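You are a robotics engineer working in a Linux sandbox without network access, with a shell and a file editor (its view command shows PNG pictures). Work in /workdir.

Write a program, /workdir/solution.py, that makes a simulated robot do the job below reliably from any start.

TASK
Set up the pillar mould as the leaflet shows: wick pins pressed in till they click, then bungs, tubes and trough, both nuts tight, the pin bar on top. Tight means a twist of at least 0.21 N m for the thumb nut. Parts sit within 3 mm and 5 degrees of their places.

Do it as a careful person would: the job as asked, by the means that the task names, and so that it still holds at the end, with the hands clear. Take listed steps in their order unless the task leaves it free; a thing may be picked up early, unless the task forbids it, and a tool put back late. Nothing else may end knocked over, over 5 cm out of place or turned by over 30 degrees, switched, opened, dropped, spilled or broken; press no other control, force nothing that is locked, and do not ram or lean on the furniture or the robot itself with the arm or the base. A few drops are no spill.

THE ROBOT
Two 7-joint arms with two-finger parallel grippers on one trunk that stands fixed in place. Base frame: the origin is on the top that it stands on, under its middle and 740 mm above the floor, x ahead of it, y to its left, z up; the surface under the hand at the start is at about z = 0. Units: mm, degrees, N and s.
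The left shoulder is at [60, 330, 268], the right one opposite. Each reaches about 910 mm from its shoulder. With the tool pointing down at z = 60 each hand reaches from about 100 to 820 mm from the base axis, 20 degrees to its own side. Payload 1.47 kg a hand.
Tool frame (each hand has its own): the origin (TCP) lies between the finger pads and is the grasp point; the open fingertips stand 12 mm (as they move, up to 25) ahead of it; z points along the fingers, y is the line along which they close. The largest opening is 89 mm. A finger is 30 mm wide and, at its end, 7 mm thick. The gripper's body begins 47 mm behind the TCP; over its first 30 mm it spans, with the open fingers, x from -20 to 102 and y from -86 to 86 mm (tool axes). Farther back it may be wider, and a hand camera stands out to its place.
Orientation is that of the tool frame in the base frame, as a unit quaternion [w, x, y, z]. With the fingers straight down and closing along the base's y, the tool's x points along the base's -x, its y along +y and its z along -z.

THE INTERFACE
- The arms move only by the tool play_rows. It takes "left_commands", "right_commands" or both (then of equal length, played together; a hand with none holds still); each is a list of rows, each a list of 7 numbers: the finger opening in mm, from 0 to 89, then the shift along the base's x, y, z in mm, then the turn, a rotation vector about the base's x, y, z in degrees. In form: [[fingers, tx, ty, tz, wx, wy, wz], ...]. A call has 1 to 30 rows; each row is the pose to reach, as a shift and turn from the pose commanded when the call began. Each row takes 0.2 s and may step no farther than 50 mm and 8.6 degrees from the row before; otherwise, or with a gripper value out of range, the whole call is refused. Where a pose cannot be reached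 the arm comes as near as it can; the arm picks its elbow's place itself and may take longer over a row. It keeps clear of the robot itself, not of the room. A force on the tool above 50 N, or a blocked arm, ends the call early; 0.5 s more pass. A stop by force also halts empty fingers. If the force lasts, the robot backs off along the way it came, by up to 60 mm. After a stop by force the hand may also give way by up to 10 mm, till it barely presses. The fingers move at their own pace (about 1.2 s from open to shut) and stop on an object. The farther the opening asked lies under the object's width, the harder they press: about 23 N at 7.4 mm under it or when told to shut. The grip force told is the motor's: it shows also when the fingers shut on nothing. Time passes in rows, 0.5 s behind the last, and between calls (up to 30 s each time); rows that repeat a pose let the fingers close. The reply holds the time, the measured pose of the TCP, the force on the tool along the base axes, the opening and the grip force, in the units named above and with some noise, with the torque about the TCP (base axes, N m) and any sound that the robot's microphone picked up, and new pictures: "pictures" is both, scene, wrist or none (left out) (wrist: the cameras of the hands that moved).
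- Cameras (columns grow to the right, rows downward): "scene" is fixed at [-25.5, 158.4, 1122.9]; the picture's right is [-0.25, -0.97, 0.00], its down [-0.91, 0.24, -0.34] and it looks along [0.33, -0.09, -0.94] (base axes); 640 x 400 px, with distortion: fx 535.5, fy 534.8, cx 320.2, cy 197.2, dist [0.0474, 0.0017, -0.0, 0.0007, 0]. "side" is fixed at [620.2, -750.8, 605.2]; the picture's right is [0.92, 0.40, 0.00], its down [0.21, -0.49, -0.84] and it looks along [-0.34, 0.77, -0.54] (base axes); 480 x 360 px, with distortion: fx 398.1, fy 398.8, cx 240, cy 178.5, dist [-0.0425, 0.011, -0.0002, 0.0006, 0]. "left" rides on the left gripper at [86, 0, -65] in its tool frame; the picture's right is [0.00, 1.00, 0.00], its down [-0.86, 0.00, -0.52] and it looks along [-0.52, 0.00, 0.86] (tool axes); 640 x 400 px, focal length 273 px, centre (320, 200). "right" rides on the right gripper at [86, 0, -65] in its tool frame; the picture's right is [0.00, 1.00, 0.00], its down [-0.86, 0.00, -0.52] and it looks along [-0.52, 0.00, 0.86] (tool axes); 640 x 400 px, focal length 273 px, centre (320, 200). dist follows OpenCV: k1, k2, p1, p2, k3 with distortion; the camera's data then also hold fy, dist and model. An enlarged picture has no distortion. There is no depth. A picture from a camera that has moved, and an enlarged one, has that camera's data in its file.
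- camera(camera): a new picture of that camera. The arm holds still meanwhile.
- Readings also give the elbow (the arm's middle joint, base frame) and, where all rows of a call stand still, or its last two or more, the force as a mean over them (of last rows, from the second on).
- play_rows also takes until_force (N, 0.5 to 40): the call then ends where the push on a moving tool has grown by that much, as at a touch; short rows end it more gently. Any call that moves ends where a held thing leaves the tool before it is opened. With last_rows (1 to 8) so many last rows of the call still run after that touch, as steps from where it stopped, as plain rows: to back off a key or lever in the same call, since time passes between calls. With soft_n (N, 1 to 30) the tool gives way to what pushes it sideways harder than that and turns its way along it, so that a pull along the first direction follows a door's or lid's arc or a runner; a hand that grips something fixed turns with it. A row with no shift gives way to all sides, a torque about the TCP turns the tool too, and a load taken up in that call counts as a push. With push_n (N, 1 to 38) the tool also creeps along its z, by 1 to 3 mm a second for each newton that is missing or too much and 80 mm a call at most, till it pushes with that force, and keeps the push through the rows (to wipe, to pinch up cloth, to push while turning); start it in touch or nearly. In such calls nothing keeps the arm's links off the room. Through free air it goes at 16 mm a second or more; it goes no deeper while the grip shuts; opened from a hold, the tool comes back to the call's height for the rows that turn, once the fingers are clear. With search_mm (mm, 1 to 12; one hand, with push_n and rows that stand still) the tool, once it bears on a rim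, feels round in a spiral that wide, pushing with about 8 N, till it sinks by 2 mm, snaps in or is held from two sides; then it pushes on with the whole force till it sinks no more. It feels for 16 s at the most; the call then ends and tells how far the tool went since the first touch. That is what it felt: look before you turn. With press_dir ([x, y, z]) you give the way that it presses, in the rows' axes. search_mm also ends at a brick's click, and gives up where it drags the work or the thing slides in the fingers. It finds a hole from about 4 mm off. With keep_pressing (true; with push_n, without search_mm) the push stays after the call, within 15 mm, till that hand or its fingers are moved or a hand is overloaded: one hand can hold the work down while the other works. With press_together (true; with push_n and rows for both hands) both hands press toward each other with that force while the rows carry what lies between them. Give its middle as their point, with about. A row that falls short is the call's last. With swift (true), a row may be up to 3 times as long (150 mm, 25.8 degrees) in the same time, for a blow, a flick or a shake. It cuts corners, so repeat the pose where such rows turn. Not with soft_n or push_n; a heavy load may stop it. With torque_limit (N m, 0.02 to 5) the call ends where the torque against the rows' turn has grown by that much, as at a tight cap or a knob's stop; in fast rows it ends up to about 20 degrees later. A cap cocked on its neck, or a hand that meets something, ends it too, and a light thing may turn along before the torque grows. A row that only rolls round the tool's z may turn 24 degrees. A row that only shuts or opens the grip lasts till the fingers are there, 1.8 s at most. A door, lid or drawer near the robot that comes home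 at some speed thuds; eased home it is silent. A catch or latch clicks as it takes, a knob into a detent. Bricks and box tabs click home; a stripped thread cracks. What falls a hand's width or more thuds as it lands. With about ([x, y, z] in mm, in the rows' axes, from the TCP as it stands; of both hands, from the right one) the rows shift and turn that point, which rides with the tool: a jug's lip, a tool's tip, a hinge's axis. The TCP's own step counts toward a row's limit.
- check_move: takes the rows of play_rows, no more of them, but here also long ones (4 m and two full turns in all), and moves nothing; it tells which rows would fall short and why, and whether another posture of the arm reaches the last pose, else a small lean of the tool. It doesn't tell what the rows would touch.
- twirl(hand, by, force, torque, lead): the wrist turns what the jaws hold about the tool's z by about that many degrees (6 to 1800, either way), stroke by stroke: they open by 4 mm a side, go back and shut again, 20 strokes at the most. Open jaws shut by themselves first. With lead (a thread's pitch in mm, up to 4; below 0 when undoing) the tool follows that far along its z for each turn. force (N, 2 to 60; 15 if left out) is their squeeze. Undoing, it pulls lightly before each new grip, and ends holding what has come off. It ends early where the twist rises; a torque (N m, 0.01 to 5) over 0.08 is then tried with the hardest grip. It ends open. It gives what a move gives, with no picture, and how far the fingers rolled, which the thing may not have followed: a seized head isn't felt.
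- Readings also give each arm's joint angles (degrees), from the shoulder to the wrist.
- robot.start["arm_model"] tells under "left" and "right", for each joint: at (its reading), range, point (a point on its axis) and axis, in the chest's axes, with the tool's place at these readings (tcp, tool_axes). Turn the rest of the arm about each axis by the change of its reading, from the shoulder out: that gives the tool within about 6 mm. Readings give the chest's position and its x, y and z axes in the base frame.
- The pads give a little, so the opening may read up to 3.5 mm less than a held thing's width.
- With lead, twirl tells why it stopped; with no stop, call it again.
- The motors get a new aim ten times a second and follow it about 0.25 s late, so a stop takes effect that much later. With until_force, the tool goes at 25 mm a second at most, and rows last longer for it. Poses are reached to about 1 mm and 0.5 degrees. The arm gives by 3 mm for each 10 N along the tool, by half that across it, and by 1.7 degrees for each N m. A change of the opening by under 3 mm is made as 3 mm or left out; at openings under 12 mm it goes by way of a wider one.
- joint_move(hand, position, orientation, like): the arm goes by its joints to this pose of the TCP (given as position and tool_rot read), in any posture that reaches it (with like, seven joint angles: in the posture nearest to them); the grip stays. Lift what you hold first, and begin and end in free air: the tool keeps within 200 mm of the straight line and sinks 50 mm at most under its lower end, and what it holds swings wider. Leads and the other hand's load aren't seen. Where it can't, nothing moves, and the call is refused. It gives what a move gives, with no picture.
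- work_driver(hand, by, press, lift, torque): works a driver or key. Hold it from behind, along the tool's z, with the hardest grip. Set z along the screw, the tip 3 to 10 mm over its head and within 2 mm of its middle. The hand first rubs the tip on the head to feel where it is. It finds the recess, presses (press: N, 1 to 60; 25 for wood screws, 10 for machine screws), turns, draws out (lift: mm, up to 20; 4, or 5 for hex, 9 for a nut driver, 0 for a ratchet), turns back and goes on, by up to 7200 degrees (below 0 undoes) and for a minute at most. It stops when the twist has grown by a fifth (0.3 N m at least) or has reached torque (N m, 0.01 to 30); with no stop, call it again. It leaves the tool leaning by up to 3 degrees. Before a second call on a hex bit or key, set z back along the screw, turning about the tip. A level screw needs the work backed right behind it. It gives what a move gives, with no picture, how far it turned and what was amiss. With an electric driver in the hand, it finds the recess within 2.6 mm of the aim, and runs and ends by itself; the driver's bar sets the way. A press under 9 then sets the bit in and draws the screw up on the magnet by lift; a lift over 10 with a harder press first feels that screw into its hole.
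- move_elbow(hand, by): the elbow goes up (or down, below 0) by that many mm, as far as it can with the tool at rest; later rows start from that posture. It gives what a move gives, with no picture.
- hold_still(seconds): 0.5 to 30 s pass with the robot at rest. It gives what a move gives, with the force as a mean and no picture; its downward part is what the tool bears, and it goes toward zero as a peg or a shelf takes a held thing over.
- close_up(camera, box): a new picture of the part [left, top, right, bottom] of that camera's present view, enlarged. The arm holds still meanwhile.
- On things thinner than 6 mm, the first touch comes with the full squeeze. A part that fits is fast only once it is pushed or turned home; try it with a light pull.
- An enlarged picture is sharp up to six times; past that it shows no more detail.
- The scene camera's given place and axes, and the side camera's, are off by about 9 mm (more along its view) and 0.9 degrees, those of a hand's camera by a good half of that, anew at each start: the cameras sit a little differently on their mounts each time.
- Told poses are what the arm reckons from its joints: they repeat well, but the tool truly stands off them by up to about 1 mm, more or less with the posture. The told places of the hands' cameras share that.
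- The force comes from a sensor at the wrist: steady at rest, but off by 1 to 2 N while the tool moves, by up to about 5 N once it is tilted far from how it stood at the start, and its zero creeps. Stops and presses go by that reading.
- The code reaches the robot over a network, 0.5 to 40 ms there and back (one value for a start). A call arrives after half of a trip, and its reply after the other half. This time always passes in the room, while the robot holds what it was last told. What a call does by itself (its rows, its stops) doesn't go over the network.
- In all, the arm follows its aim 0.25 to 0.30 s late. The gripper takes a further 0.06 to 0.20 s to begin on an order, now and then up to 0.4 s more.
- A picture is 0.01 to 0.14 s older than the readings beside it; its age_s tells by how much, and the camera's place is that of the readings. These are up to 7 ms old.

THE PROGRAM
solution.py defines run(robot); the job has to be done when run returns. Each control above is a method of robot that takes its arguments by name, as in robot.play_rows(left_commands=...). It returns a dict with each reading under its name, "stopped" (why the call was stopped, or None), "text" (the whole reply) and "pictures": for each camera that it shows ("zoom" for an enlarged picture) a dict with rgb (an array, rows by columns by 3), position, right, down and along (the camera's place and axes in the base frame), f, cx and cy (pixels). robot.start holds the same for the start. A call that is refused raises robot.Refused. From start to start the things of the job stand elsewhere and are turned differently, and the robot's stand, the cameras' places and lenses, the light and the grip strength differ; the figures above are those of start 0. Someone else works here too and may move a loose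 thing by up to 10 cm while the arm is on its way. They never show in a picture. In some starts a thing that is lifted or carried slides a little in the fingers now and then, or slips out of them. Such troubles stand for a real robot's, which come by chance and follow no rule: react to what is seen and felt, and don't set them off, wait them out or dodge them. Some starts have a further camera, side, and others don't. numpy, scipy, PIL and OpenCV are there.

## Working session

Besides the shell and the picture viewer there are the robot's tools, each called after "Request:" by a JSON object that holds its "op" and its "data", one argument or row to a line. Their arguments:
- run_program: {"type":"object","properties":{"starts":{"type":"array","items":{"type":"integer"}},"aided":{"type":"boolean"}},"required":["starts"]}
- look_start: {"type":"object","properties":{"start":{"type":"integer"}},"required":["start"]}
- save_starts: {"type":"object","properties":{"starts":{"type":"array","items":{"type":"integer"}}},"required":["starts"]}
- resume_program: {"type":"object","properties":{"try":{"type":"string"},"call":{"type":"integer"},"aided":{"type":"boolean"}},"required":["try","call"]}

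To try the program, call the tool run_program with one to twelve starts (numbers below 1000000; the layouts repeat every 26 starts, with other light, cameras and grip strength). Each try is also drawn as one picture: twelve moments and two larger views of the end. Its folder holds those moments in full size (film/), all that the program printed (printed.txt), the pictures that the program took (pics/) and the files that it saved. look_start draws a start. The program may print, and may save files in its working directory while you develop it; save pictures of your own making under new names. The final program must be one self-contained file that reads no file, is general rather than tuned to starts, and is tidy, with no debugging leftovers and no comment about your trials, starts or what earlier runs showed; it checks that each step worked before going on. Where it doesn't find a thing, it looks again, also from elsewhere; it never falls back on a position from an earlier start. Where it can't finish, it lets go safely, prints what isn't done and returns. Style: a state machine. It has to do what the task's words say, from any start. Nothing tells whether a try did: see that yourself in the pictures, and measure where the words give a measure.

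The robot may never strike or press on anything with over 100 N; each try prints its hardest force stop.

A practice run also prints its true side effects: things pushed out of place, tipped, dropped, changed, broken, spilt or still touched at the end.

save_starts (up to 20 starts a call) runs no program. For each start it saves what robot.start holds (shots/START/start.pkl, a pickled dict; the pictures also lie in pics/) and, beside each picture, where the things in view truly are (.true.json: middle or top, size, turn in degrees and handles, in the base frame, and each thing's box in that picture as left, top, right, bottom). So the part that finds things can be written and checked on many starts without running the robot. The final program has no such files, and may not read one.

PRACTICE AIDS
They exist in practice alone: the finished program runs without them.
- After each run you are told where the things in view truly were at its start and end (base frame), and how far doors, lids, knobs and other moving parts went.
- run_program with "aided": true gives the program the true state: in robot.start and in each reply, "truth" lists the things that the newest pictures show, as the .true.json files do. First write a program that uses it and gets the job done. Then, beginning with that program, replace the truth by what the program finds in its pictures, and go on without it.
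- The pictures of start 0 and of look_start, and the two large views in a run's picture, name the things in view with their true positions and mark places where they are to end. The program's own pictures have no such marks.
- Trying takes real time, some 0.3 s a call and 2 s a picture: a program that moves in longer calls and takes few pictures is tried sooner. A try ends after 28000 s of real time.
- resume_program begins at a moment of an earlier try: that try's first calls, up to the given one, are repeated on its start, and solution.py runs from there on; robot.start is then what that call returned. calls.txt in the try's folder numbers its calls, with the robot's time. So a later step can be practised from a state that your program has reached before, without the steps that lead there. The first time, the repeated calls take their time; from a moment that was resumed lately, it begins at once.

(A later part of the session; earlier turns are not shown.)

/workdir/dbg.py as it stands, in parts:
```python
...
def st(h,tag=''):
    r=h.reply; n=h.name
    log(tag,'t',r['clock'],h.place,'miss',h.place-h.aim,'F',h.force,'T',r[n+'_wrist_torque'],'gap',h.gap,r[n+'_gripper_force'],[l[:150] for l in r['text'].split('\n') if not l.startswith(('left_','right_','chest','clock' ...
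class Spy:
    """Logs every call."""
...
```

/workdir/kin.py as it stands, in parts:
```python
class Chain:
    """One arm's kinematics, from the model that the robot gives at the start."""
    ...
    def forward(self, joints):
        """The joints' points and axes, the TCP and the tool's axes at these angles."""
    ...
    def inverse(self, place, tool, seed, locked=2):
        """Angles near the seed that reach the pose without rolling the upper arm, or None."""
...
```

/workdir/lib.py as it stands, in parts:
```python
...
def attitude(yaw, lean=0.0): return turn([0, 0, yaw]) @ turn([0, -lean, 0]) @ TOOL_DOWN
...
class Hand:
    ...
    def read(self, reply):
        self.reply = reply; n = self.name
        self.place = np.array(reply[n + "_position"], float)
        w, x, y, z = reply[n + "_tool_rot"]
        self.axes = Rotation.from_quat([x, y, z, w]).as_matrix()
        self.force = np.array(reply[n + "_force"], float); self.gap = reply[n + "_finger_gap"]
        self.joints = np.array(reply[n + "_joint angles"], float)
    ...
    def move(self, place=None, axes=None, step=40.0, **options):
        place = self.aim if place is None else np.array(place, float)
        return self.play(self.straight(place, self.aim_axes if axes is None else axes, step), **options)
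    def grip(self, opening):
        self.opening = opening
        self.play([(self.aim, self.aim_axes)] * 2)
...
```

```bash
cd /workdir && cat src/c_find.py kin.py lib.py dbg.py dv.py truth.py
```

```text
# ---------------------------------------------------------------- finding things

def tints(colours):
    """Red against green, green against blue, and brightness, as logarithms."""
    logs = np.log(colours + 8)
    return np.stack([logs[..., 0] - logs[..., 1], logs[..., 1] - logs[..., 2], logs[..., 1]], -1)


def wood_tint(view):
    """The tint of the table top, which is what most of the warm pixels show."""
    tint = tints(cv2.blur(view.rgb, (5, 5))[::4, ::4]).reshape(-1, 3)
    warm = tint[(tint[:, 0] > 0.15) & (tint[:, 1] > 0.15) & (tint[:, 2] > 3.7)]
    return np.median(warm if len(warm) > 100 else tint, axis=0)


def qualities(colours, wood):
    """How red, yellow, grey, green and dark these colours are: 0 for the table, about 1 for a part."""
    tint = tints(colours)
    ruddy, golden = tint[..., 0], tint[..., 1]
    hue = golden - ruddy * wood[1] / wood[0]
    return {"red": -hue / 0.6, "tan": hue / 0.16, "brass": (hue - 0.15) / 0.3,
            "grey": (1 - (ruddy + golden) / (wood[0] + wood[1]) - 0.3) / 0.45,
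            "green": (0.25 * golden + wood[0] - 0.33 - ruddy) / 0.15, "dark": (wood[2] - tint[..., 2] - 0.3) / 0.6}


def overhead(views, centre, half, step):
    """Qualities of the level square round centre, as most of the views see them, and their places."""
    layers = {}
    for view in views:
        colours, places = view.plan(centre, half, step)
        unseen = ~view.shows(places) | view.behind_fingers(places)
        for name, layer in qualities(cv2.GaussianBlur(colours, (0, 0), 0.6), view.wood).items():
            layers.setdefault(name, []).append(np.where(unseen, np.inf, np.clip(layer, 0, 1)))
    seen = np.isfinite(layers["red"]).sum(0)
    middle = np.stack([np.maximum(seen - 1, 0) // 2, seen // 2]).clip(0, len(views) - 1)
    maps = {name: np.where(seen > 0, np.take_along_axis(np.sort(stack, 0), middle, 0).mean(0), 0).astype(np.float32)
            for name, stack in layers.items()}
    return maps, places


def band(layer, step, inner, outer):
    """The mean of a layer between two radii round each cell."""
    reach = int(outer / step) + 1
    distance = np.hypot(*np.mgrid[-reach:reach + 1, -reach:reach + 1]) * step
    kernel = np.clip((outer - distance) / step + 0.5, 0, 1) * np.clip((distance - inner) / step + 0.5, 0, 1)
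    return cv2.filter2D(layer, -1, kernel / kernel.sum())


def round_score(kind, maps, step):
    if kind == "bung":
        return band(maps["red"], step, 3, 13) - band(maps["red"], step, 22, 28)
    if kind == "nut":
        return band(maps["brass"], step, 5, 13) - band(maps["brass"], step, 20, 26)
    rim = band(maps["grey"], step, 14, 16) - band(maps["grey"], step, 18, 21)
    hollow = band(maps["dark"], step, -1, 12) - band(maps["dark"], step, 14.5, 16)
    return np.minimum(1.5 * rim, 1.5 * hollow)


def long_score(kind, maps, step, yaw):
    """How well each cell does as the middle of this long thing, lying at this yaw."""
    length, width, quality = OUTLINES[kind]
    reach = int((length / 2 + 25) / step)
    rows, columns = np.mgrid[-reach:reach + 1, -reach:reach + 1] * step
    along = np.abs(rows * heading(yaw)[0] + columns * heading(yaw)[1]) - length / 2
    across = rows * heading(yaw + 90)[0] + columns * heading(yaw + 90)[1]

    def mean(region):
        return cv2.filter2D(maps[quality], -1, region.astype(np.float32) / region.sum())

    inside = mean((along < 0) & (np.abs(across) < width / 2 - 1))
    flanks = [mean((along < 0) & (np.abs(side * across - width / 2 - 10) < 6)) for side in (-1, 1)]
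    return inside - np.maximum(*flanks) - 0.2 * mean((np.abs(along - 12) < 10) & (np.abs(across) < width / 2))


OUTLINES = {"base": (360, 90, "green"), "trough": (350, 52, "grey"), "bar": (260, 18, "tan"), "block": (200, 39, "tan")}
TOPS = {"base": 12.0, "trough": 6.0, "bar": 16.0, "block": 28.0, "bung": 15.0, "tube": 90.0, "nut": 24.0}


def search(kind, views, centre, half):
    """Likely poses of this kind of thing in the square round centre, the likeliest first."""
    step = 3.0 if kind in OUTLINES else 1.5
    maps, places = overhead(views, at(centre, TOPS[kind]), half, step)
    yaws = np.arange(0, 180, 2.5) if kind in OUTLINES else [0.0]
    scores = np.array([long_score(kind, maps, step, yaw) if kind in OUTLINES else round_score(kind, maps, step)
                       for yaw in yaws])
    score, which = scores.max(0), scores.argmax(0)
    peaks = np.argwhere((score == maximum_filter(score, int((120 if kind in OUTLINES else 40) / step))) & (score > 0.15))
    found = [(float(score[i, j]), Pose(at(places[i, j], 0), float(yaws[which[i, j]]))) for i, j in peaks]
    return sorted(found, key=lambda one: -one[0])


class Chain:
    """One arm's kinematics, from the model that the robot gives at the start."""

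    def __init__(self, start, name):
        model, chest = start["arm_model"][name], np.array(start["chest position"], float)
        to_base = np.array(start["chest axes"], float).T
        self.zero, self.limits = np.array(model["at"], float), np.array(model["range"], float)
        self.points = np.array(model["point"], float) @ to_base.T + chest
        self.axes = np.array(model["axis"], float) @ to_base.T
        self.axes /= np.linalg.norm(self.axes, axis=1, keepdims=True)
        self.tcp = to_base @ model["tcp"] + chest
        self.tool = Rotation.from_matrix(to_base @ np.array(model["tool_axes"], float).T).as_matrix()

    def forward(self, joints):
        """The joints' points and axes, the TCP and the tool's axes at these angles."""
        turns = turn(self.axes * (joints - self.zero)[:, None])
        spin, shift, points, axes = np.eye(3), np.zeros(3), [], []
        for point, axis, own in zip(self.points, self.axes, turns):
            points.append(spin @ point + shift)
            axes.append(spin @ axis)
            spin = spin @ own
            shift = points[-1] - spin @ point
        return np.array(points), np.array(axes), spin @ self.tcp + shift, spin @ self.tool

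    def inverse(self, place, tool, seed, locked=2):
        """Angles near the seed that reach the pose without rolling the upper arm, or None."""
        joints = np.array(seed, float)
        freedom = np.where(np.arange(7) == locked, 0.02, 1.0)
        for _ in range(40):
            points, axes, tcp, now = self.forward(joints)
            miss = np.r_[(place - tcp) / 300, np.radians(turn_of(tool @ now.T))]
            if np.linalg.norm(miss) < 1e-3:
                joints[6] = wrap(joints[6])
                inside = (joints > self.limits[:, 0] + 2) & (joints < self.limits[:, 1] - 2)
                return joints if inside.all() else None
            slope = np.vstack([np.cross(axes, tcp - points).T / 300, axes.T]) * freedom
            step = np.degrees(freedom * (slope.T @ np.linalg.solve(slope @ slope.T + 1e-3 * np.eye(6), miss)))
            joints += step * min(1.0, 25 / np.abs(step).max())
        return None
import cv2
import numpy as np
from scipy.optimize import least_squares
from scipy.spatial.transform import Rotation
UP = np.array([0.0, 0.0, 1.0])
TOOL_DOWN = np.diag([-1.0, 1.0, -1.0])
CAMERA_AT = np.array([86.0, 0.0, -65.0])
CAMERA_AXES = np.array([[0.0, 1.0, 0.0], [-0.8561, 0.0, -0.5168], [-0.5168, 0.0, 0.8561]])
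SHOULDER = {"left": np.array([60.0, 330.0]), "right": np.array([60.0, -330.0])}
def turn(vector): return Rotation.from_rotvec(vector, degrees=True).as_matrix()
def turn_of(matrix): return Rotation.from_matrix(matrix).as_rotvec(degrees=True)
def heading(degrees): return np.array([np.cos(np.radians(degrees)), np.sin(np.radians(degrees)), 0.0])
def bearing(vector): return np.degrees(np.arctan2(vector[1], vector[0]))
def wrap(degrees, period=360.0): return (degrees + period / 2) % period - period / 2
def at(point, z): return np.array([point[0], point[1], z], float)
def attitude(yaw, lean=0.0): return turn([0, 0, yaw]) @ turn([0, -lean, 0]) @ TOOL_DOWN
def finger_reach(gap): return float(np.interp(gap, [0, 12, 26, 40, 60, 75, 89], [24.4, 25.3, 25.1, 24.0, 20.9, 17.0, 12.0]))

class View:
    def __init__(self, picture, tcp, mount):
        self.rgb = picture["rgb"]
        self.f, self.centre = picture["f"], np.array([picture["cx"], picture["cy"]])
        told = Rotation.from_matrix(np.array([picture["right"], picture["down"], picture["along"]]).T @ CAMERA_AXES)
        self.tool, self.tcp = told.as_matrix(), np.array(tcp, float)
        self.set_mount(mount)
    def set_mount(self, mount):
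        self.place = self.tcp + self.tool @ (CAMERA_AT + mount[:3])
        self.axes = turn(mount[3:]) @ CAMERA_AXES @ self.tool.T
    def project(self, points):
        q = (np.asarray(points, float) - self.place) @ self.axes.T
        return self.centre + self.f * q[..., :2] / np.maximum(q[..., 2:], 1e-3)
    def ray(self, pixels):
        pixels = np.asarray(pixels, float)
        return np.concatenate([(pixels - self.centre) / self.f, np.ones(pixels.shape[:-1] + (1,))], -1) @ self.axes
    def ground(self, pixels, z):
        ray = self.ray(pixels)
        return self.place + ray * ((z - self.place[2]) / ray[..., 2:])
    def sample(self, image, points):
        uv = (self.project(points) - 0.5).astype(np.float32)
        return cv2.remap(image, uv[..., 0], uv[..., 1], cv2.INTER_LINEAR, borderMode=cv2.BORDER_REPLICATE)
    def plan(self, image, c, half, res):
        t = np.arange(-half, half + res / 2, res)
        X, Y = np.meshgrid(c[0] + t, c[1] + t, indexing="ij")
        P = np.stack([X, Y, np.full_like(X, c[2])], -1)
        return self.sample(image, P), P

class Hand:
    def __init__(self, robot, name):
        self.robot, self.name, self.shoulder = robot, name, SHOULDER[name]
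        self.mount = np.zeros(6); self.opening = 89.0
        self.read(robot.start); self.aim, self.aim_axes = self.place.copy(), self.axes.copy()
    def read(self, reply):
        self.reply = reply; n = self.name
        self.place = np.array(reply[n + "_position"], float)
        w, x, y, z = reply[n + "_tool_rot"]
        self.axes = Rotation.from_quat([x, y, z, w]).as_matrix()
        self.force = np.array(reply[n + "_force"], float); self.gap = reply[n + "_finger_gap"]
        self.joints = np.array(reply[n + "_joint angles"], float)
    def rows(self, poses):
        return [[float(v) for v in (self.opening, *(p - self.aim), *turn_of(r @ self.aim_axes.T))] for p, r in poses]
    def play(self, poses, **options):
        for first in range(0, len(poses), 18):
            part = poses[first:first + 18]; start = self.aim
            self.read(self.robot.play_rows(**{self.name + "_commands": self.rows(part)}, **options))
            self.aim, self.aim_axes = part[-1]
            miss, twist = self.place - self.aim, turn_of(self.axes @ self.aim_axes.T)
            if self.reply["stopped"] or np.linalg.norm(miss) > 2.0 or np.linalg.norm(twist) > 1.0:
                self.aim, self.aim_axes = self.place.copy(), self.axes.copy()
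                if self.reply["stopped"]: return False
            else:
                self.aim, self.aim_axes = self.aim + 0.2 * miss, turn(0.2 * twist) @ self.aim_axes
        return True
    def straight(self, place, axes, step, start=None):
        p0, r0 = start or (self.aim, self.aim_axes)
        shift, twist = place - p0, turn_of(axes @ r0.T)
        n = int(max(1, np.ceil(np.linalg.norm(shift) / step), np.ceil(np.linalg.norm(twist) / 7.5)))
        return [(p0 + shift * k / n, turn(twist * k / n) @ r0) for k in range(1, n + 1)]
    def move(self, place=None, axes=None, step=40.0, **options):
        place = self.aim if place is None else np.array(place, float)
        return self.play(self.straight(place, self.aim_axes if axes is None else axes, step), **options)
    def grip(self, opening):
        self.opening = opening
        self.play([(self.aim, self.aim_axes)] * 2)
    def travel(self, place, yaw, lean=0.0, height=230.0):
        place = np.array(place, float)
        a0, a1 = bearing(self.aim[:2] - self.shoulder), bearing(place[:2] - self.shoulder)
        r0, r1 = np.linalg.norm(self.aim[:2] - self.shoulder), np.linalg.norm(place[:2] - self.shoulder)
        y0 = bearing(self.aim_axes[:, 1]) - 90; l0 = np.degrees(np.arcsin(self.aim_axes[:, 2] @ heading(y0)))
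        guess = 180 + (self.joints[6] if self.name == "left" else -self.joints[6])
        w0 = guess + wrap(y0 - a0 - guess); w1 = (yaw - a1) % 360
        z0, z1 = max(self.aim[2], height), max(place[2], height)
        poses = self.straight(at(self.aim, z0), self.aim_axes, 40) if z0 > self.aim[2] + 1 else []
        n = int(max(1, np.ceil(np.linalg.norm([r1 - r0, max(r0, r1) * np.radians(a1 - a0), z1 - z0]) / 40), np.ceil(np.hypot(w1 + a1 - w0 - a0, lean - l0) / 7.5)))
        for k in range(1, n + 1):
            a, r, w, l, z = (u + (v - u) * k / n for u, v in ((a0, a1), (r0, r1), (w0, w1), (l0, lean), (z0, z1)))
            poses.append((at(self.shoulder + r * heading(a)[:2], z), attitude(a + w, l)))
        if z1 > place[2] + 1: poses += self.straight(place, poses[-1][1], 40, poses[-1])
        return self.play(poses)
    def look(self, target=None, zoom=1.0):
        if zoom <= 1:
            picture = self.robot.camera(camera=self.name)["pictures"][self.name]
        else:
            q = turn(self.mount[3:]) @ CAMERA_AXES @ (self.axes.T @ (target - self.place) - CAMERA_AT - self.mount[:3])
            w, h = 8 * round(40 / zoom), 5 * round(40 / zoom)
            u = int(np.clip(320 + 272.8 * q[0] / q[2], w, 640 - w)); v = int(np.clip(200 + 272.8 * q[1] / q[2], h, 400 - h))
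            picture = self.robot.close_up(camera=self.name, box=[u - w, v - h, u + w, v + h])["pictures"]["zoom"]
        return View(picture, self.place, self.mount)
import pickle
def log(*a):
    with open('log.txt','a') as f, np.printoptions(precision=2,suppress=True,linewidth=200): print(*a,file=f)
def sv(n,v):
    cv2.imwrite(n+'.png',v.rgb[...,::-1]); pickle.dump(v.__dict__,open(n+'.pkl','wb'))
def st(h,tag=''):
    r=h.reply; n=h.name
    log(tag,'t',r['clock'],h.place,'miss',h.place-h.aim,'F',h.force,'T',r[n+'_wrist_torque'],'gap',h.gap,r[n+'_gripper_force'],[l[:150] for l in r['text'].split('\n') if not l.startswith(('left_','right_','chest','clock','left joints','right joints'))])
class Spy:
    """Logs every call."""
    def __init__(s,r): s._r=r; s.start=r.start; s.Refused=r.Refused; s.n=0
    def __getattr__(s,name):
        f=getattr(s._r,name)
        def g(**k):
            s.n+=1
            try: r=f(**k)
            except Exception as e:
                open('spy.txt','a').write(f'{s.n} {name} REFUSED {e}\n'); raise
            h='left' if 'left_commands' in k or 'left' in (k.get('hand'),k.get('camera')) else 'right'
            extra=[l[:260].replace('the force on the tool changed by as much as was asked; the commanded pose now lies on the row\'s line, as far along as the tool got','TOUCH') for l in r['text'].split('\n') if not l.startswith(('left_','right_','chest','clock','left joints','right joints','stops so far','taken','every row')) and 'of its own' not in l]
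            opts={a:b for a,b in k.items() if not a.endswith('commands') and a not in('hand','camera','box')}
            s_=f"{s.n} {name[:6]} {h[0]} {opts or ''}"
            if h+'_position' in r: s_+=f" t{r['clock']} {r[h+'_position']} F{r[h+'_force']} T{r[h+'_wrist_torque']} g{r[h+'_finger_gap']}/{r[h+'_gripper_force']} J{[round(x) for x in r[h+'_joint angles']]}"
            open('spy.txt','a').write(s_+(f' {extra}' if extra else '')+'\n')
            return r
        return g
import pickle,glob,sys,time
for f in sorted(glob.glob('/workdir/src/[a-z]_*.py')): exec(compile(open(f).read(),f,'exec'))
from truth import truth
np.set_printoptions(precision=2,suppress=True,linewidth=170)
def ld(f,mount=None):
    v=View.__new__(View); v.__dict__=pickle.load(open(f,'rb'))
    if isinstance(v.rgb,bytes): v.rgb=cv2.imdecode(np.frombuffer(v.rgb,'u1'),1)[...,::-1]
    v.rgb=np.ascontiguousarray(v.rgb,'f4')
    if mount is not None: v.set_mount(mount)
    return v
def tile(ims,out,cols,scale=1):
    h=max(i.shape[0] for i in ims); w=max(i.shape[1] for i in ims); rows=(len(ims)+cols-1)//cols
    M=np.zeros((rows*h,cols*w,3),'u1')
    for k,i in enumerate(ims):
        if i.ndim==2: i=np.dstack([i]*3)
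        M[k//cols*h:k//cols*h+i.shape[0],k%cols*w:k%cols*w+i.shape[1]]=np.clip(i,0,255)
    cv2.imwrite(out,cv2.resize(M[...,::-1],None,fx=scale,fy=scale,interpolation=cv2.INTER_AREA if scale<1 else cv2.INTER_CUBIC))
import json,glob
def truth(s):
    T={}
    for f in glob.glob(f'/workdir/shots/{s%26}/pics/*.true.json'):
        for t in json.load(open(f))['things']: T[(t['name'],tuple(t['centre']))]=t
    o={}
    for t in T.values(): o.setdefault(t['name'].split()[-1],[]).append(t)
    return o
if __name__=='__main__':
    for s in range(26):
        o=truth(s)
        if s==1: print(o['nut'])
        print(s,' '.join(f"{n}:"+''.join('(%d %d%s)'%(*t['centre'][:2],' %d'%t['yaw'] if n in('base','bar','trough') else '') for t in (v[:1] if n=='pin' else v)) for n,v in sorted(o.items())))
```

```bash
cd /workdir && python3 truth.py; cat exp.py | head -80; cat show.sh; ls runs | tail -30; ls shots/1 shots/1/pics
```

```text
0 bar:(466 124 91) base:(340 82 -94) bung:(264 533)(337 425)(438 458)(170 273)(340 361) pin:(227 405) trough:(195 10 -100) tube:(315 -405)(531 -176)(197 -265)(410 -234)(439 -97)
[{'name': 'thumb nut', 'centre': [420.0, -423.0, 12.0], 'size': [30.0, 30.0, 24.0], 'yaw': -95.0, 'tilt': 0, 'foot_top_z': [0.0, 24.0], 'box': [33, 124, 57, 137]}, {'name': 'thumb nut', 'centre': [437.0, -267.0, 12.0], 'size': [30.0, 30.0, 24.0], 'yaw': 76.0, 'tilt': 0, 'foot_top_z': [0.0, 24.0], 'box': [150, 136, 176, 158]}]
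1 bar:(445 -89 -87) base:(337 -126 -88) bung:(344 147)(493 337)(465 249)(150 -77)(404 361) nut:(420 -423)(437 -267) pin:(145 186) trough:(218 -100 -91) tube:(342 -572)(118 -154)(409 -354)(287 -459)(222 -347)
2 bar:(459 177 97) base:(362 229 -87) bung:(93 477)(509 605)(129 550)(389 575)(405 653) pin:(269 566) trough:(158 80 -78) tube:(230 -156)(336 -72)(506 -119)(377 -146)(290 -186)
3 bar:(472 196 92) base:(330 200 -90) bung:(352 648)(137 521)(317 564)(434 370)(135 425) pin:(257 615) trough:(220 198 -85) tube:(420 141)(463 21)(118 -31)(442 -114)(406 -260)
4 bar:(448 -180 -104) base:(339 -92 -90) bung:(405 411)(452 41)(456 102)(381 137)(185 335) pin:(203 236) trough:(226 -148 -91) tube:(482 -350)(107 -135)(238 -386)(344 -331)(526 -535)
5 bar:(454 151 -100) base:(347 184 -88) bung:(354 436)(424 567)(95 500)(388 508)(107 662) pin:(247 565) trough:(244 144 -88) tube:(125 -138)(368 -58)(526 -44)(227 -148)(345 -214)
6 bar:(420 142 -90) base:(333 200 -90) bung:(105 581)(514 473)(410 661)(118 221)(145 426) pin:(266 623) trough:(230 189 -90) tube:(439 -29)(451 -122)(181 -66)(289 -80)(243 -143)
7 bar:(435 -62 94) base:(336 -109 -89) bung:(402 115)(455 211)(279 328)(382 300)(128 173) pin:(270 268) trough:(135 -67 95) tube:(317 -405)(233 -320)(425 -304)(442 -253)(529 -365)
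8 bar:(388 121 -89) base:(298 37 -94) bung:(262 430)(378 424)(280 327)(344 302)(73 240) pin:(191 419) trough:(179 -63 89) tube:(303 -383)(215 -294)(283 -209)(521 -251)(440 -250)
9 bar:(505 366 -12) base:(315 85 -85) bung:(512 493)(89 497)(447 580)(320 313)(257 310) pin:(296 549) trough:(124 -87 95) tube:(473 -304)(322 -327)(452 21)(347 -237)(442 -200)
10 bar:(464 -166 95) base:(348 58 -82) bung:(155 372)(402 481)(92 179)(480 492)(396 405) pin:(262 545) trough:(228 80 -89) tube:(461 189)(374 -363)(211 -266)(250 -181)(376 -181)
11 bar:(428 74 83) base:(330 50 -90) bung:(398 279)(311 510)(487 502)(153 264)(8 244) pin:(280 430) trough:(235 50 -90) tube:(169 -213)(421 -202)(435 -129)(335 -428)(399 -352)
12 bar:(423 -98 83) base:(323 -8 -90) bung:(71 71)(400 372)(421 108)(428 201)(448 436) pin:(225 411) trough:(224 20 -88) tube:(332 -387)(275 -249)(517 -355)(164 -251)(110 -71)
13 bar:(128 -1 -94) base:(324 96 -89) bung:(471 265)(142 195)(464 464)(373 419)(410 350) pin:(198 528) trough:(229 80 -91) tube:(472 69)(479 -108)(172 -252)(412 121)(238 -132)
14 bar:(436 79 82) base:(327 70 -89) bung:(444 469)(527 374)(464 289)(192 377)(160 288) pin:(354 539) trough:(235 100 -90) tube:(263 -171)(133 40)(434 -185)(421 -353)(442 -98)
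15 bar:(414 -148 -91) base:(340 -121 -90) bung:(456 287)(232 360)(466 164)(265 176)(451 76) pin:(112 183) trough:(225 -143 -91) tube:(476 -221)(283 -379)(365 -415)(197 -371)(441 -558)
16 bar:(379 179 79) base:(284 157 -90) bung:(92 666)(97 533)(142 433)(292 590)(75 234) pin:(225 571) trough:(185 138 -89) tube:(73 -224)(382 -23)(241 -220)(405 -89)(213 -154)
17 bar:(443 230 -92) base:(344 191 -95) bung:(124 227)(155 393)(169 618)(478 532)(80 497) pin:(221 515) trough:(222 119 -84) tube:(379 -271)(92 51)(502 -119)(392 -148)(255 -187)
18 bar:(432 202 -96) base:(333 217 -92) bung:(399 705)(95 566)(195 441)(332 651)(454 544) pin:(265 595) trough:(235 200 -90) tube:(318 -249)(108 62)(425 0)(120 -175)(184 -177)
19 bar:(456 -147 -89) base:(330 -87 -87) bung:(100 -30)(147 77)(406 359)(498 260)(132 169) pin:(324 357) trough:(226 -77 -91) tube:(291 -430)(446 -376)(136 -253)(417 -517)(98 -413)
20 bar:(428 -28 -94) base:(334 2 -94) bung:(409 358)(478 312)(392 266)(97 207)(448 180) pin:(274 388) trough:(229 22 -91) tube:(91 -49)(129 -215)(103 -152)(344 -308)(258 -332)
21 bar:(435 -61 81) base:(334 16 -90) bung:(555 443)(359 344)(279 525)(442 261)(290 412) pin:(152 410) trough:(155 31 68) tube:(415 -429)(539 -219)(399 -335)(346 -411)(268 -364)
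22 bar:(455 -50 -86) base:(340 -79 -91) bung:(240 415)(423 348)(339 377)(397 181)(120 210) pin:(268 330) trough:(152 -58 72) tube:(406 -520)(439 -225)(406 -418)(162 -270)(235 -596)
23 bar:(420 101 -98) base:(296 34 -100) bung:(339 258)(107 254)(471 423)(171 270)(348 525) pin:(258 415) trough:(119 -79 96) tube:(190 -319)(276 -370)(240 -260)(338 -408)(492 -271)
24 bar:(454 211 -95) base:(339 162 -86) bung:(364 617)(161 272)(353 391)(290 563)(447 455) pin:(197 618) trough:(235 200 -90) tube:(295 -309)(79 -69)(243 -37)(374 -86)(452 -194)
25 bar:(396 -41 -105) base:(286 57 -92) bung:(539 306)(286 536)(385 254)(-11 123)(195 273) pin:(283 445) trough:(136 43 -89) tube:(301 -219)(175 -180)(338 -308)(53 -72)(387 -219)
def run(robot):
    robot=Spy(robot)
    L=Hand(robot,'left'); R=Hand(robot,'right'); L.side=1; R.side=-1
    L.mount=np.array([6.1,-5.03,-10,-0.26,-0.03,0.33]); R.mount=np.array([-4.04,-1.73,7.67,0.29,0.28,0.2])
    for h in (L,R): h.chain=Chain(robot.start,h.name)
    def jm(h,p,axes):
        p=np.array(p,float); az=bearing(p[:2]-h.shoulder); q=h.chain.inverse(p,axes,[-h.side*az,-10,0,140,0,50,0]); log(q)
        x,y,z,w=Rotation.from_matrix(axes).as_quat()
        h.read(robot.joint_move(hand=h.name,position=p.tolist(),orientation=[w,x,y,z],like=q.tolist())); h.aim,h.aim_axes=p,axes
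    jm(R,[330,-330,330],attitude(90)); jm(L,[330,230,330],attitude(270,55))
    for g in (89,62,28):
        R.grip(g); sv(f'front{g}',L.look(R.place+[0,0,70],3.5)); log(R.place,R.gap)
    sv('wide',L.look())
    R.move(axes=attitude(180)); sv('side',L.look(R.place+[0,0,70],3.5))
#!/bin/bash
D=${D:-$(ls -d runs/* | tail -1)}
sed 's/T\[[^]]*\]//; s/J\[[^]]*\]//; s/play_r //; s/stopped in row//; s/([a-z]* hand)//' $D/spy.txt | awk -v a=${1:-0} -v b=${2:-99999} '$1>=a && $1<=b' | cut -c1-${3:-170}
003_start0
004_start0
005_start0
006_start0
007_start0
008_start0
009_start0
010_start0
011_start0
012_start0
013_start0
014_start0
015_start0
016_start0
017_start0
018_start0
019_start1
019_start13
019_start2
019_start3
019_start4
019_start9
020_start3
021_start0
shots/1:
pics
start.pkl

shots/1/pics:
000_left.json
000_left.png
000_left.true.json
000_right.json
000_right.png
000_right.true.json
000_scene.json
000_scene.png
000_scene.true.json
000_side.json
000_side.png
000_side.true.json
```

View /workdir/start0/pics/000_side.png

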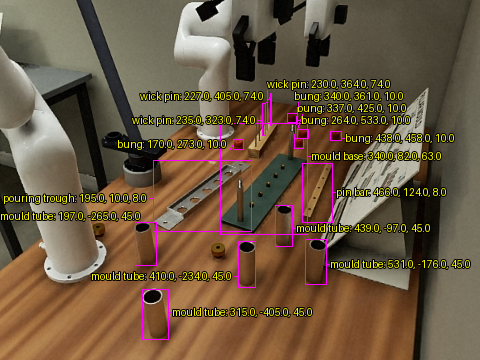

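View /workdir/start0/pics/000_scene.png

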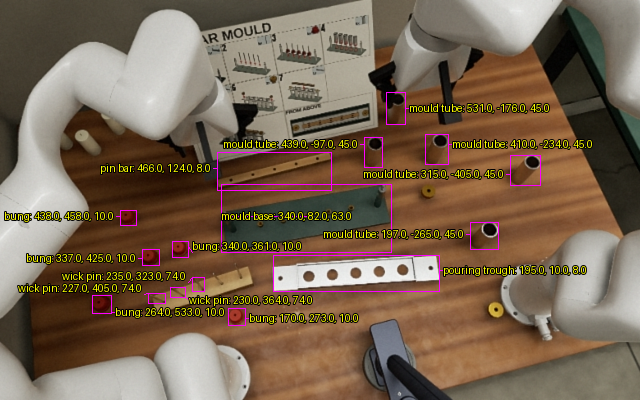

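```bash
cd /workdir && cat > t5.py <<'E'
exec(open('dv.py').read()); exec(open('kin.py').read())
s=pickle.load(open('shots/1/start.pkl','rb'))
print([k for k in s])
for n in ('left','right'):
    c=Chain(s,n); print(c.limits.T)
    q=c.inverse(np.array([460,330*(1 if n=='left' else -1),100.]),attitude(180),[0,-10,0,140,0,50,0]); print(q)
    p,a,t,R=c.forward(q); print(np.c_[p,a])
t=time.time()
for i in range(20): c.inverse(np.array([460,-130,100.]),attitude(120),[20,-10,0,140,0,50,0])
print((time.time()-t)/20)
for w in range(0,360,30): print(w,c.inverse(np.array([460,-330,100.]),attitude(w),[0,-10,0,140,0,50,0]))
E
python3 t5.py
cat > exp.py <<'E'
def run(robot):
    robot=Spy(robot)
    R=Hand(robot,'right')
    R.grip(0)
    R.move([330,-160,200],attitude(180)); R.move([330,-160,27+2])
    R.move([330,-80,29],step=3,until_force=14); st(R)
    R.move(R.aim+[0,-20,0]); R.move([330,-160,250])
E
cat lib.py kin.py dbg.py exp.py > solution.py
```

```text
['stopped', 'text', 'clock', 'left_position', 'left_tool_rot', 'left_force', 'left_wrist_torque', 'left_finger_gap', 'left_gripper_force', 'left_joint angles', 'left_elbow', 'right_position', 'right_tool_rot', 'right_force', 'right_wrist_torque', 'right_finger_gap', 'right_gripper_force', 'right_joint angles', 'right_elbow', 'chest position', 'chest axes', 'pictures', 'arm_model']
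[[-175. -116. -175.   -3. -175.  -95. -175.]
 [ 175.  118.  175.  181.  175.  178.  175.]]
[ -0.02  -1.17  -0.   141.72  -0.    39.45  -0.02]
[[ 60.   329.9  268.     0.     0.    -1.  ]
 [ 60.   329.9  268.    -0.     1.     0.  ]
 [ 53.99 329.92 560.97   0.02  -0.    -1.  ]
 [106.46 329.92 562.01  -0.     1.    -0.  ]
 [383.96 330.   346.76  -0.64  -0.     0.77]
 [383.96 330.   346.76  -0.     1.     0.  ]
 [459.96 330.   249.76  -0.     0.     1.  ]]
[[-175. -116. -175.   -3. -175.  -95. -175.]
 [ 175.  118.  175.  181.  175.  178.  175.]]
[  0.01  -1.16   0.   141.72   0.01  39.44   0.  ]
[[  60.   -330.1   268.      0.      0.      1.  ]
 [  60.   -330.1   268.     -0.      1.      0.  ]
 [  54.02 -330.1   560.98   -0.02   -0.      1.  ]
 [ 106.59 -330.1   562.08   -0.      1.      0.  ]
 [ 383.92 -330.06  346.74    0.64    0.     -0.77]
 [ 383.92 -330.06  346.74   -0.      1.      0.  ]
 [ 459.94 -330.01  249.76    0.      0.     -1.  ]]
0.0013605117797851562
0 None
30 [ -0.01  -1.19   0.01 141.75   0.06  39.42 149.92]
60 [ -0.01  -1.18   0.01 141.75   0.05  39.43 119.93]
90 [ -0.    -1.19   0.   141.75   0.04  39.43  89.95]
120 [  0.    -1.18   0.   141.75   0.03  39.43  59.97]
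150 [  0.01  -1.18   0.   141.76   0.02  39.42  29.99]
180 [  0.01  -1.16   0.   141.72   0.01  39.44   0.  ]
210 [  0.02  -1.17  -0.   141.76  -0.01  39.42 -29.98]
240 [  0.02  -1.18  -0.   141.75  -0.02  39.43 -59.96]
270 [  0.03  -1.18  -0.   141.75  -0.03  39.43 -89.94]
300 [   0.04   -1.18   -0.01  141.75   -0.04   39.43 -119.92]
330 [   0.05   -1.18   -0.01  141.75   -0.05   39.42 -149.9 ]
```

Request:
{"op": "run_program", "data": {
  "starts": [0]
}}

```text
start 0: the program crashed; ended at 6 s after 3 calls; force stops 0; side effects: none; picture: runs/022_start0/film.png
truly, at the start (base frame, mm): mould base middle [340.0, 82.0, 63.0], turned -94.0 degrees; bung middle [264.0, 533.0, 10.0], turned 72.0 degrees; mould tube middle [315.0, -405.0, 45.0], turned -96.0 degrees; bung middle [337.0, 425.0, 10.0], turned 102.0 degrees; mould tube middle [531.0, -176.0, 45.0], turned -14.0 degrees; bung middle [438.0, 458.0, 10.0], turned -154.0 degrees; mould tube middle [197.0, -265.0, 45.0], turned -142.0 degrees; bung middle [170.0, 273.0, 10.0], turned -113.0 degrees; mould tube middle [410.0, -234.0, 45.0], turned -179.0 degrees; bung middle [340.0, 361.0, 10.0], turned 47.0 degrees; mould tube middle [439.0, -97.0, 45.0], turned -166.0 degrees; pouring trough middle [195.0, 10.0, 8.0], turned -100.0 degrees; pin bar middle [466.0, 124.0, 8.0], turned 91.0 degrees; wick pin middle [227.0, 405.0, 74.0], turned 93.0 degrees; wick pin middle [230.0, 364.0, 74.0], turned 93.0 degrees; wick pin middle [235.0, 323.0, 74.0], turned 93.0 degrees
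truly, at the end (base frame, mm): mould base middle [340.0, 82.0, 63.0], turned -94.0 degrees; bung middle [264.0, 533.0, 10.0], turned 72.0 degrees; mould tube middle [315.0, -405.0, 45.0], turned -96.0 degrees; bung middle [337.0, 425.0, 10.0], turned 102.0 degrees; mould tube middle [531.0, -176.0, 45.0], turned -14.0 degrees; bung middle [438.0, 458.0, 10.0], turned -154.0 degrees; mould tube middle [197.0, -265.0, 45.0], turned -142.0 degrees; bung middle [170.0, 273.0, 10.0], turned -113.0 degrees; mould tube middle [410.0, -234.0, 45.0], turned -179.0 degrees; bung middle [340.0, 361.0, 10.0], turned 47.0 degrees; mould tube middle [439.0, -97.0, 45.0], turned -166.0 degrees; pouring trough middle [195.0, 10.0, 8.0], turned -100.0 degrees; pin bar middle [466.0, 124.0, 8.0], turned 91.0 degrees; wick pin middle [227.0, 405.0, 74.0], turned 93.0 degrees; wick pin middle [230.0, 364.0, 74.0], turned 93.0 degrees; wick pin middle [235.0, 323.0, 74.0], turned 93.0 degrees
Traceback (most recent call last):
  File "solution.py", line 177, in run
    R.move([330,-160,200],attitude(180)); R.move([330,-160,27+2])
    ~~~~~~^^^^^^^^^^^^^^^^^^^^^^^^^^^^^^
  File "solution.py", line 80, in move
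    return self.play(self.straight(place, self.aim_axes if axes is None else axes, step), **options)
           ~~~~~~~~~^^^^^^^^^^^^^^^^^^^^^^^^^^^^^^^^^^^^^^^^^^^^^^^^^^^^^^^^^^^^^^^^^^^^^^^^^^^^^^^^
  File "solution.py", line 64, in play
    self.read(self.robot.play_rows(**{self.name + "_commands": self.rows(part)}, **options))
              ~~~~~~~~~~~~~~~~~~~~^^^^^^^^^^^^^^^^^^^^^^^^^^^^^^^^^^^^^^^^^^^^^^^^^^^^^^^^^
  File "solution.py", line 162, in g
    try: r=f(**k)
           ~^^^^^
Refused: row 1 steps farther than a row can; nothing moved
```

```bash
cd /workdir && cat > exp.py <<'E'
def run(robot):
    robot=Spy(robot)
    R=Hand(robot,'right')
    R.grip(0)
    R.move([330,-170,200]); R.move([330,-170,29])
    R.move([330,-80,29],step=3,until_force=16); st(R)
    R.move(R.aim+[0,-20,0]); R.move([330,-170,250])
E
cat lib.py kin.py dbg.py exp.py > solution.py
```

```text
(no output)
```

Request:
{"op": "run_program", "data": {
  "starts": [0]
}}

```text
start 0: the program ran to its end; ended at 12 s after 6 calls; force stops 0; side effects: none; picture: runs/023_start0/film.png
truly, at the start (base frame, mm): mould base middle [340.0, 82.0, 63.0], turned -94.0 degrees; bung middle [264.0, 533.0, 10.0], turned 72.0 degrees; mould tube middle [315.0, -405.0, 45.0], turned -96.0 degrees; bung middle [337.0, 425.0, 10.0], turned 102.0 degrees; mould tube middle [531.0, -176.0, 45.0], turned -14.0 degrees; bung middle [438.0, 458.0, 10.0], turned -154.0 degrees; mould tube middle [197.0, -265.0, 45.0], turned -142.0 degrees; bung middle [170.0, 273.0, 10.0], turned -113.0 degrees; mould tube middle [410.0, -234.0, 45.0], turned -179.0 degrees; bung middle [340.0, 361.0, 10.0], turned 47.0 degrees; mould tube middle [439.0, -97.0, 45.0], turned -166.0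 degrees; pouring trough middle [195.0, 10.0, 8.0], turned -100.0 degrees; pin bar middle [466.0, 124.0, 8.0], turned 91.0 degrees; wick pin middle [227.0, 405.0, 74.0], turned 93.0 degrees; wick pin middle [230.0, 364.0, 74.0], turned 93.0 degrees; wick pin middle [235.0, 323.0, 74.0], turned 93.0 degrees
truly, at the end (base frame, mm): mould base middle [340.0, 82.0, 63.0], turned -94.0 degrees; bung middle [264.0, 533.0, 10.0], turned 72.0 degrees; mould tube middle [315.0, -405.0, 45.0], turned -96.0 degrees; bung middle [337.0, 425.0, 10.0], turned 102.0 degrees; mould tube middle [531.0, -176.0, 45.0], turned -14.0 degrees; bung middle [438.0, 458.0, 10.0], turned -154.0 degrees; mould tube middle [197.0, -265.0, 45.0], turned -142.0 degrees; bung middle [170.0, 273.0, 10.0], turned -113.0 degrees; mould tube middle [410.0, -234.0, 45.0], turned -179.0 degrees; bung middle [340.0, 361.0, 10.0], turned 47.0 degrees; mould tube middle [439.0, -97.0, 45.0], turned -166.0 degrees; pouring trough middle [195.0, 10.0, 8.0], turned -100.0 degrees; pin bar middle [466.0, 124.0, 8.0], turned 91.0 degrees; wick pin middle [227.0, 405.0, 74.0], turned 93.0 degrees; wick pin middle [230.0, 364.0, 74.0], turned 93.0 degrees; wick pin middle [235.0, 323.0, 74.0], turned 93.0 degrees
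```

```bash
cd /workdir && ./show.sh
```

```text
1 r  t2.2 [374.5, -113.2, 393.7] F[0.0, -0.1, 0.0]  g0.0/19.3 
2 r  t4.0 [329.8, -170.5, 200.1] F[-0.1, -0.2, -0.1]  g0.0/18.7 
3 r  t5.7 [330.0, -169.9, 29.0] F[0.0, 0.2, -0.5]  g0.0/18.3 
4 r {'until_force': 16} t9.3 [329.5, -136.2, 28.6] F[-0.4, 0.2, -0.2]  g0.0/18.8  [' 15 : TOUCH']
5 r  t10.0 [329.9, -156.5, 28.9] F[-0.3, 0.0, -0.1]  g0.0/18.8 
6 r  t11.8 [330.4, -170.0, 250.9] F[-0.1, -0.1, 0.1]  g0.0/18.5 
```

```bash
cd /workdir && cat > exp.py <<'E'
def run(robot):
    robot=Spy(robot)
    R=Hand(robot,'right')
    R.grip(0)
    R.move([262,-70,250]); R.move([262,-70,29],step=5,until_force=4)
    R.move([290,-70,29],step=2,until_force=36); st(R)
    R.move(R.aim+[-10,0,0]); R.move([262,-70,250])
E
cat lib.py kin.py dbg.py exp.py > solution.py
```

```text
(no output)
```

Request:
{"op": "run_program", "data": {
  "starts": [0]
}}

```text
start 0: the program ran to its end; ended at 21 s after 8 calls; force stops 0; side effects: none; picture: runs/024_start0/film.png
truly, at the start (base frame, mm): mould base middle [340.0, 82.0, 63.0], turned -94.0 degrees; bung middle [264.0, 533.0, 10.0], turned 72.0 degrees; mould tube middle [315.0, -405.0, 45.0], turned -96.0 degrees; bung middle [337.0, 425.0, 10.0], turned 102.0 degrees; mould tube middle [531.0, -176.0, 45.0], turned -14.0 degrees; bung middle [438.0, 458.0, 10.0], turned -154.0 degrees; mould tube middle [197.0, -265.0, 45.0], turned -142.0 degrees; bung middle [170.0, 273.0, 10.0], turned -113.0 degrees; mould tube middle [410.0, -234.0, 45.0], turned -179.0 degrees; bung middle [340.0, 361.0, 10.0], turned 47.0 degrees; mould tube middle [439.0, -97.0, 45.0], turned -166.0 degrees; pouring trough middle [195.0, 10.0, 8.0], turned -100.0 degrees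; pin bar middle [466.0, 124.0, 8.0], turned 91.0 degrees; wick pin middle [227.0, 405.0, 74.0], turned 93.0 degrees; wick pin middle [230.0, 364.0, 74.0], turned 93.0 degrees; wick pin middle [235.0, 323.0, 74.0], turned 93.0 degrees
truly, at the end (base frame, mm): mould base middle [349.0, 82.0, 63.0], turned -90.0 degrees; bung middle [264.0, 533.0, 10.0], turned 72.0 degrees; mould tube middle [315.0, -405.0, 45.0], turned -96.0 degrees; bung middle [337.0, 425.0, 10.0], turned 102.0 degrees; mould tube middle [531.0, -176.0, 45.0], turned -14.0 degrees; bung middle [438.0, 458.0, 10.0], turned -154.0 degrees; mould tube middle [197.0, -265.0, 45.0], turned -142.0 degrees; bung middle [170.0, 273.0, 10.0], turned -113.0 degrees; mould tube middle [410.0, -234.0, 45.0], turned -179.0 degrees; bung middle [340.0, 361.0, 10.0], turned 47.0 degrees; mould tube middle [439.0, -97.0, 45.0], turned -166.0 degrees; pouring trough middle [195.0, 10.0, 8.0], turned -100.0 degrees; pin bar middle [466.0, 124.0, 8.0], turned 91.0 degrees; wick pin middle [227.0, 405.0, 74.0], turned 93.0 degrees; wick pin middle [230.0, 364.0, 74.0], turned 93.0 degrees; wick pin middle [235.0, 323.0, 74.0], turned 93.0 degrees
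```

```bash
cd /workdir && ./show.sh
```

```text
1 r  t2.2 [374.5, -113.3, 393.7] F[0.0, 0.0, 0.0]  g0.0/19.3 
2 r  t3.8 [261.8, -70.2, 250.1] F[-0.1, 0.1, 0.0]  g0.0/18.5 
3 r {'until_force': 4} t8.0 [262.4, -70.1, 161.3] F[-0.1, 0.0, 0.0]  g0.0/18.6 
4 r {'until_force': 4} t12.1 [261.7, -70.1, 73.8] F[0.0, 0.0, 0.0]  g0.0/19.5 
5 r {'until_force': 4} t14.5 [261.8, -69.9, 29.1] F[-0.2, -0.1, 0.2]  g0.0/18.4 
6 r {'until_force': 36} t18.1 [287.7, -70.8, 28.9] F[-5.1, -0.4, 1.9]  g0.0/18.2 
7 r  t18.8 [280.4, -70.2, 28.7] F[-0.4, 0.0, 0.1]  g0.0/18.9 
8 r  t20.6 [261.7, -70.2, 249.6] F[-0.1, -0.2, 0.1]  g0.0/19.0 
```

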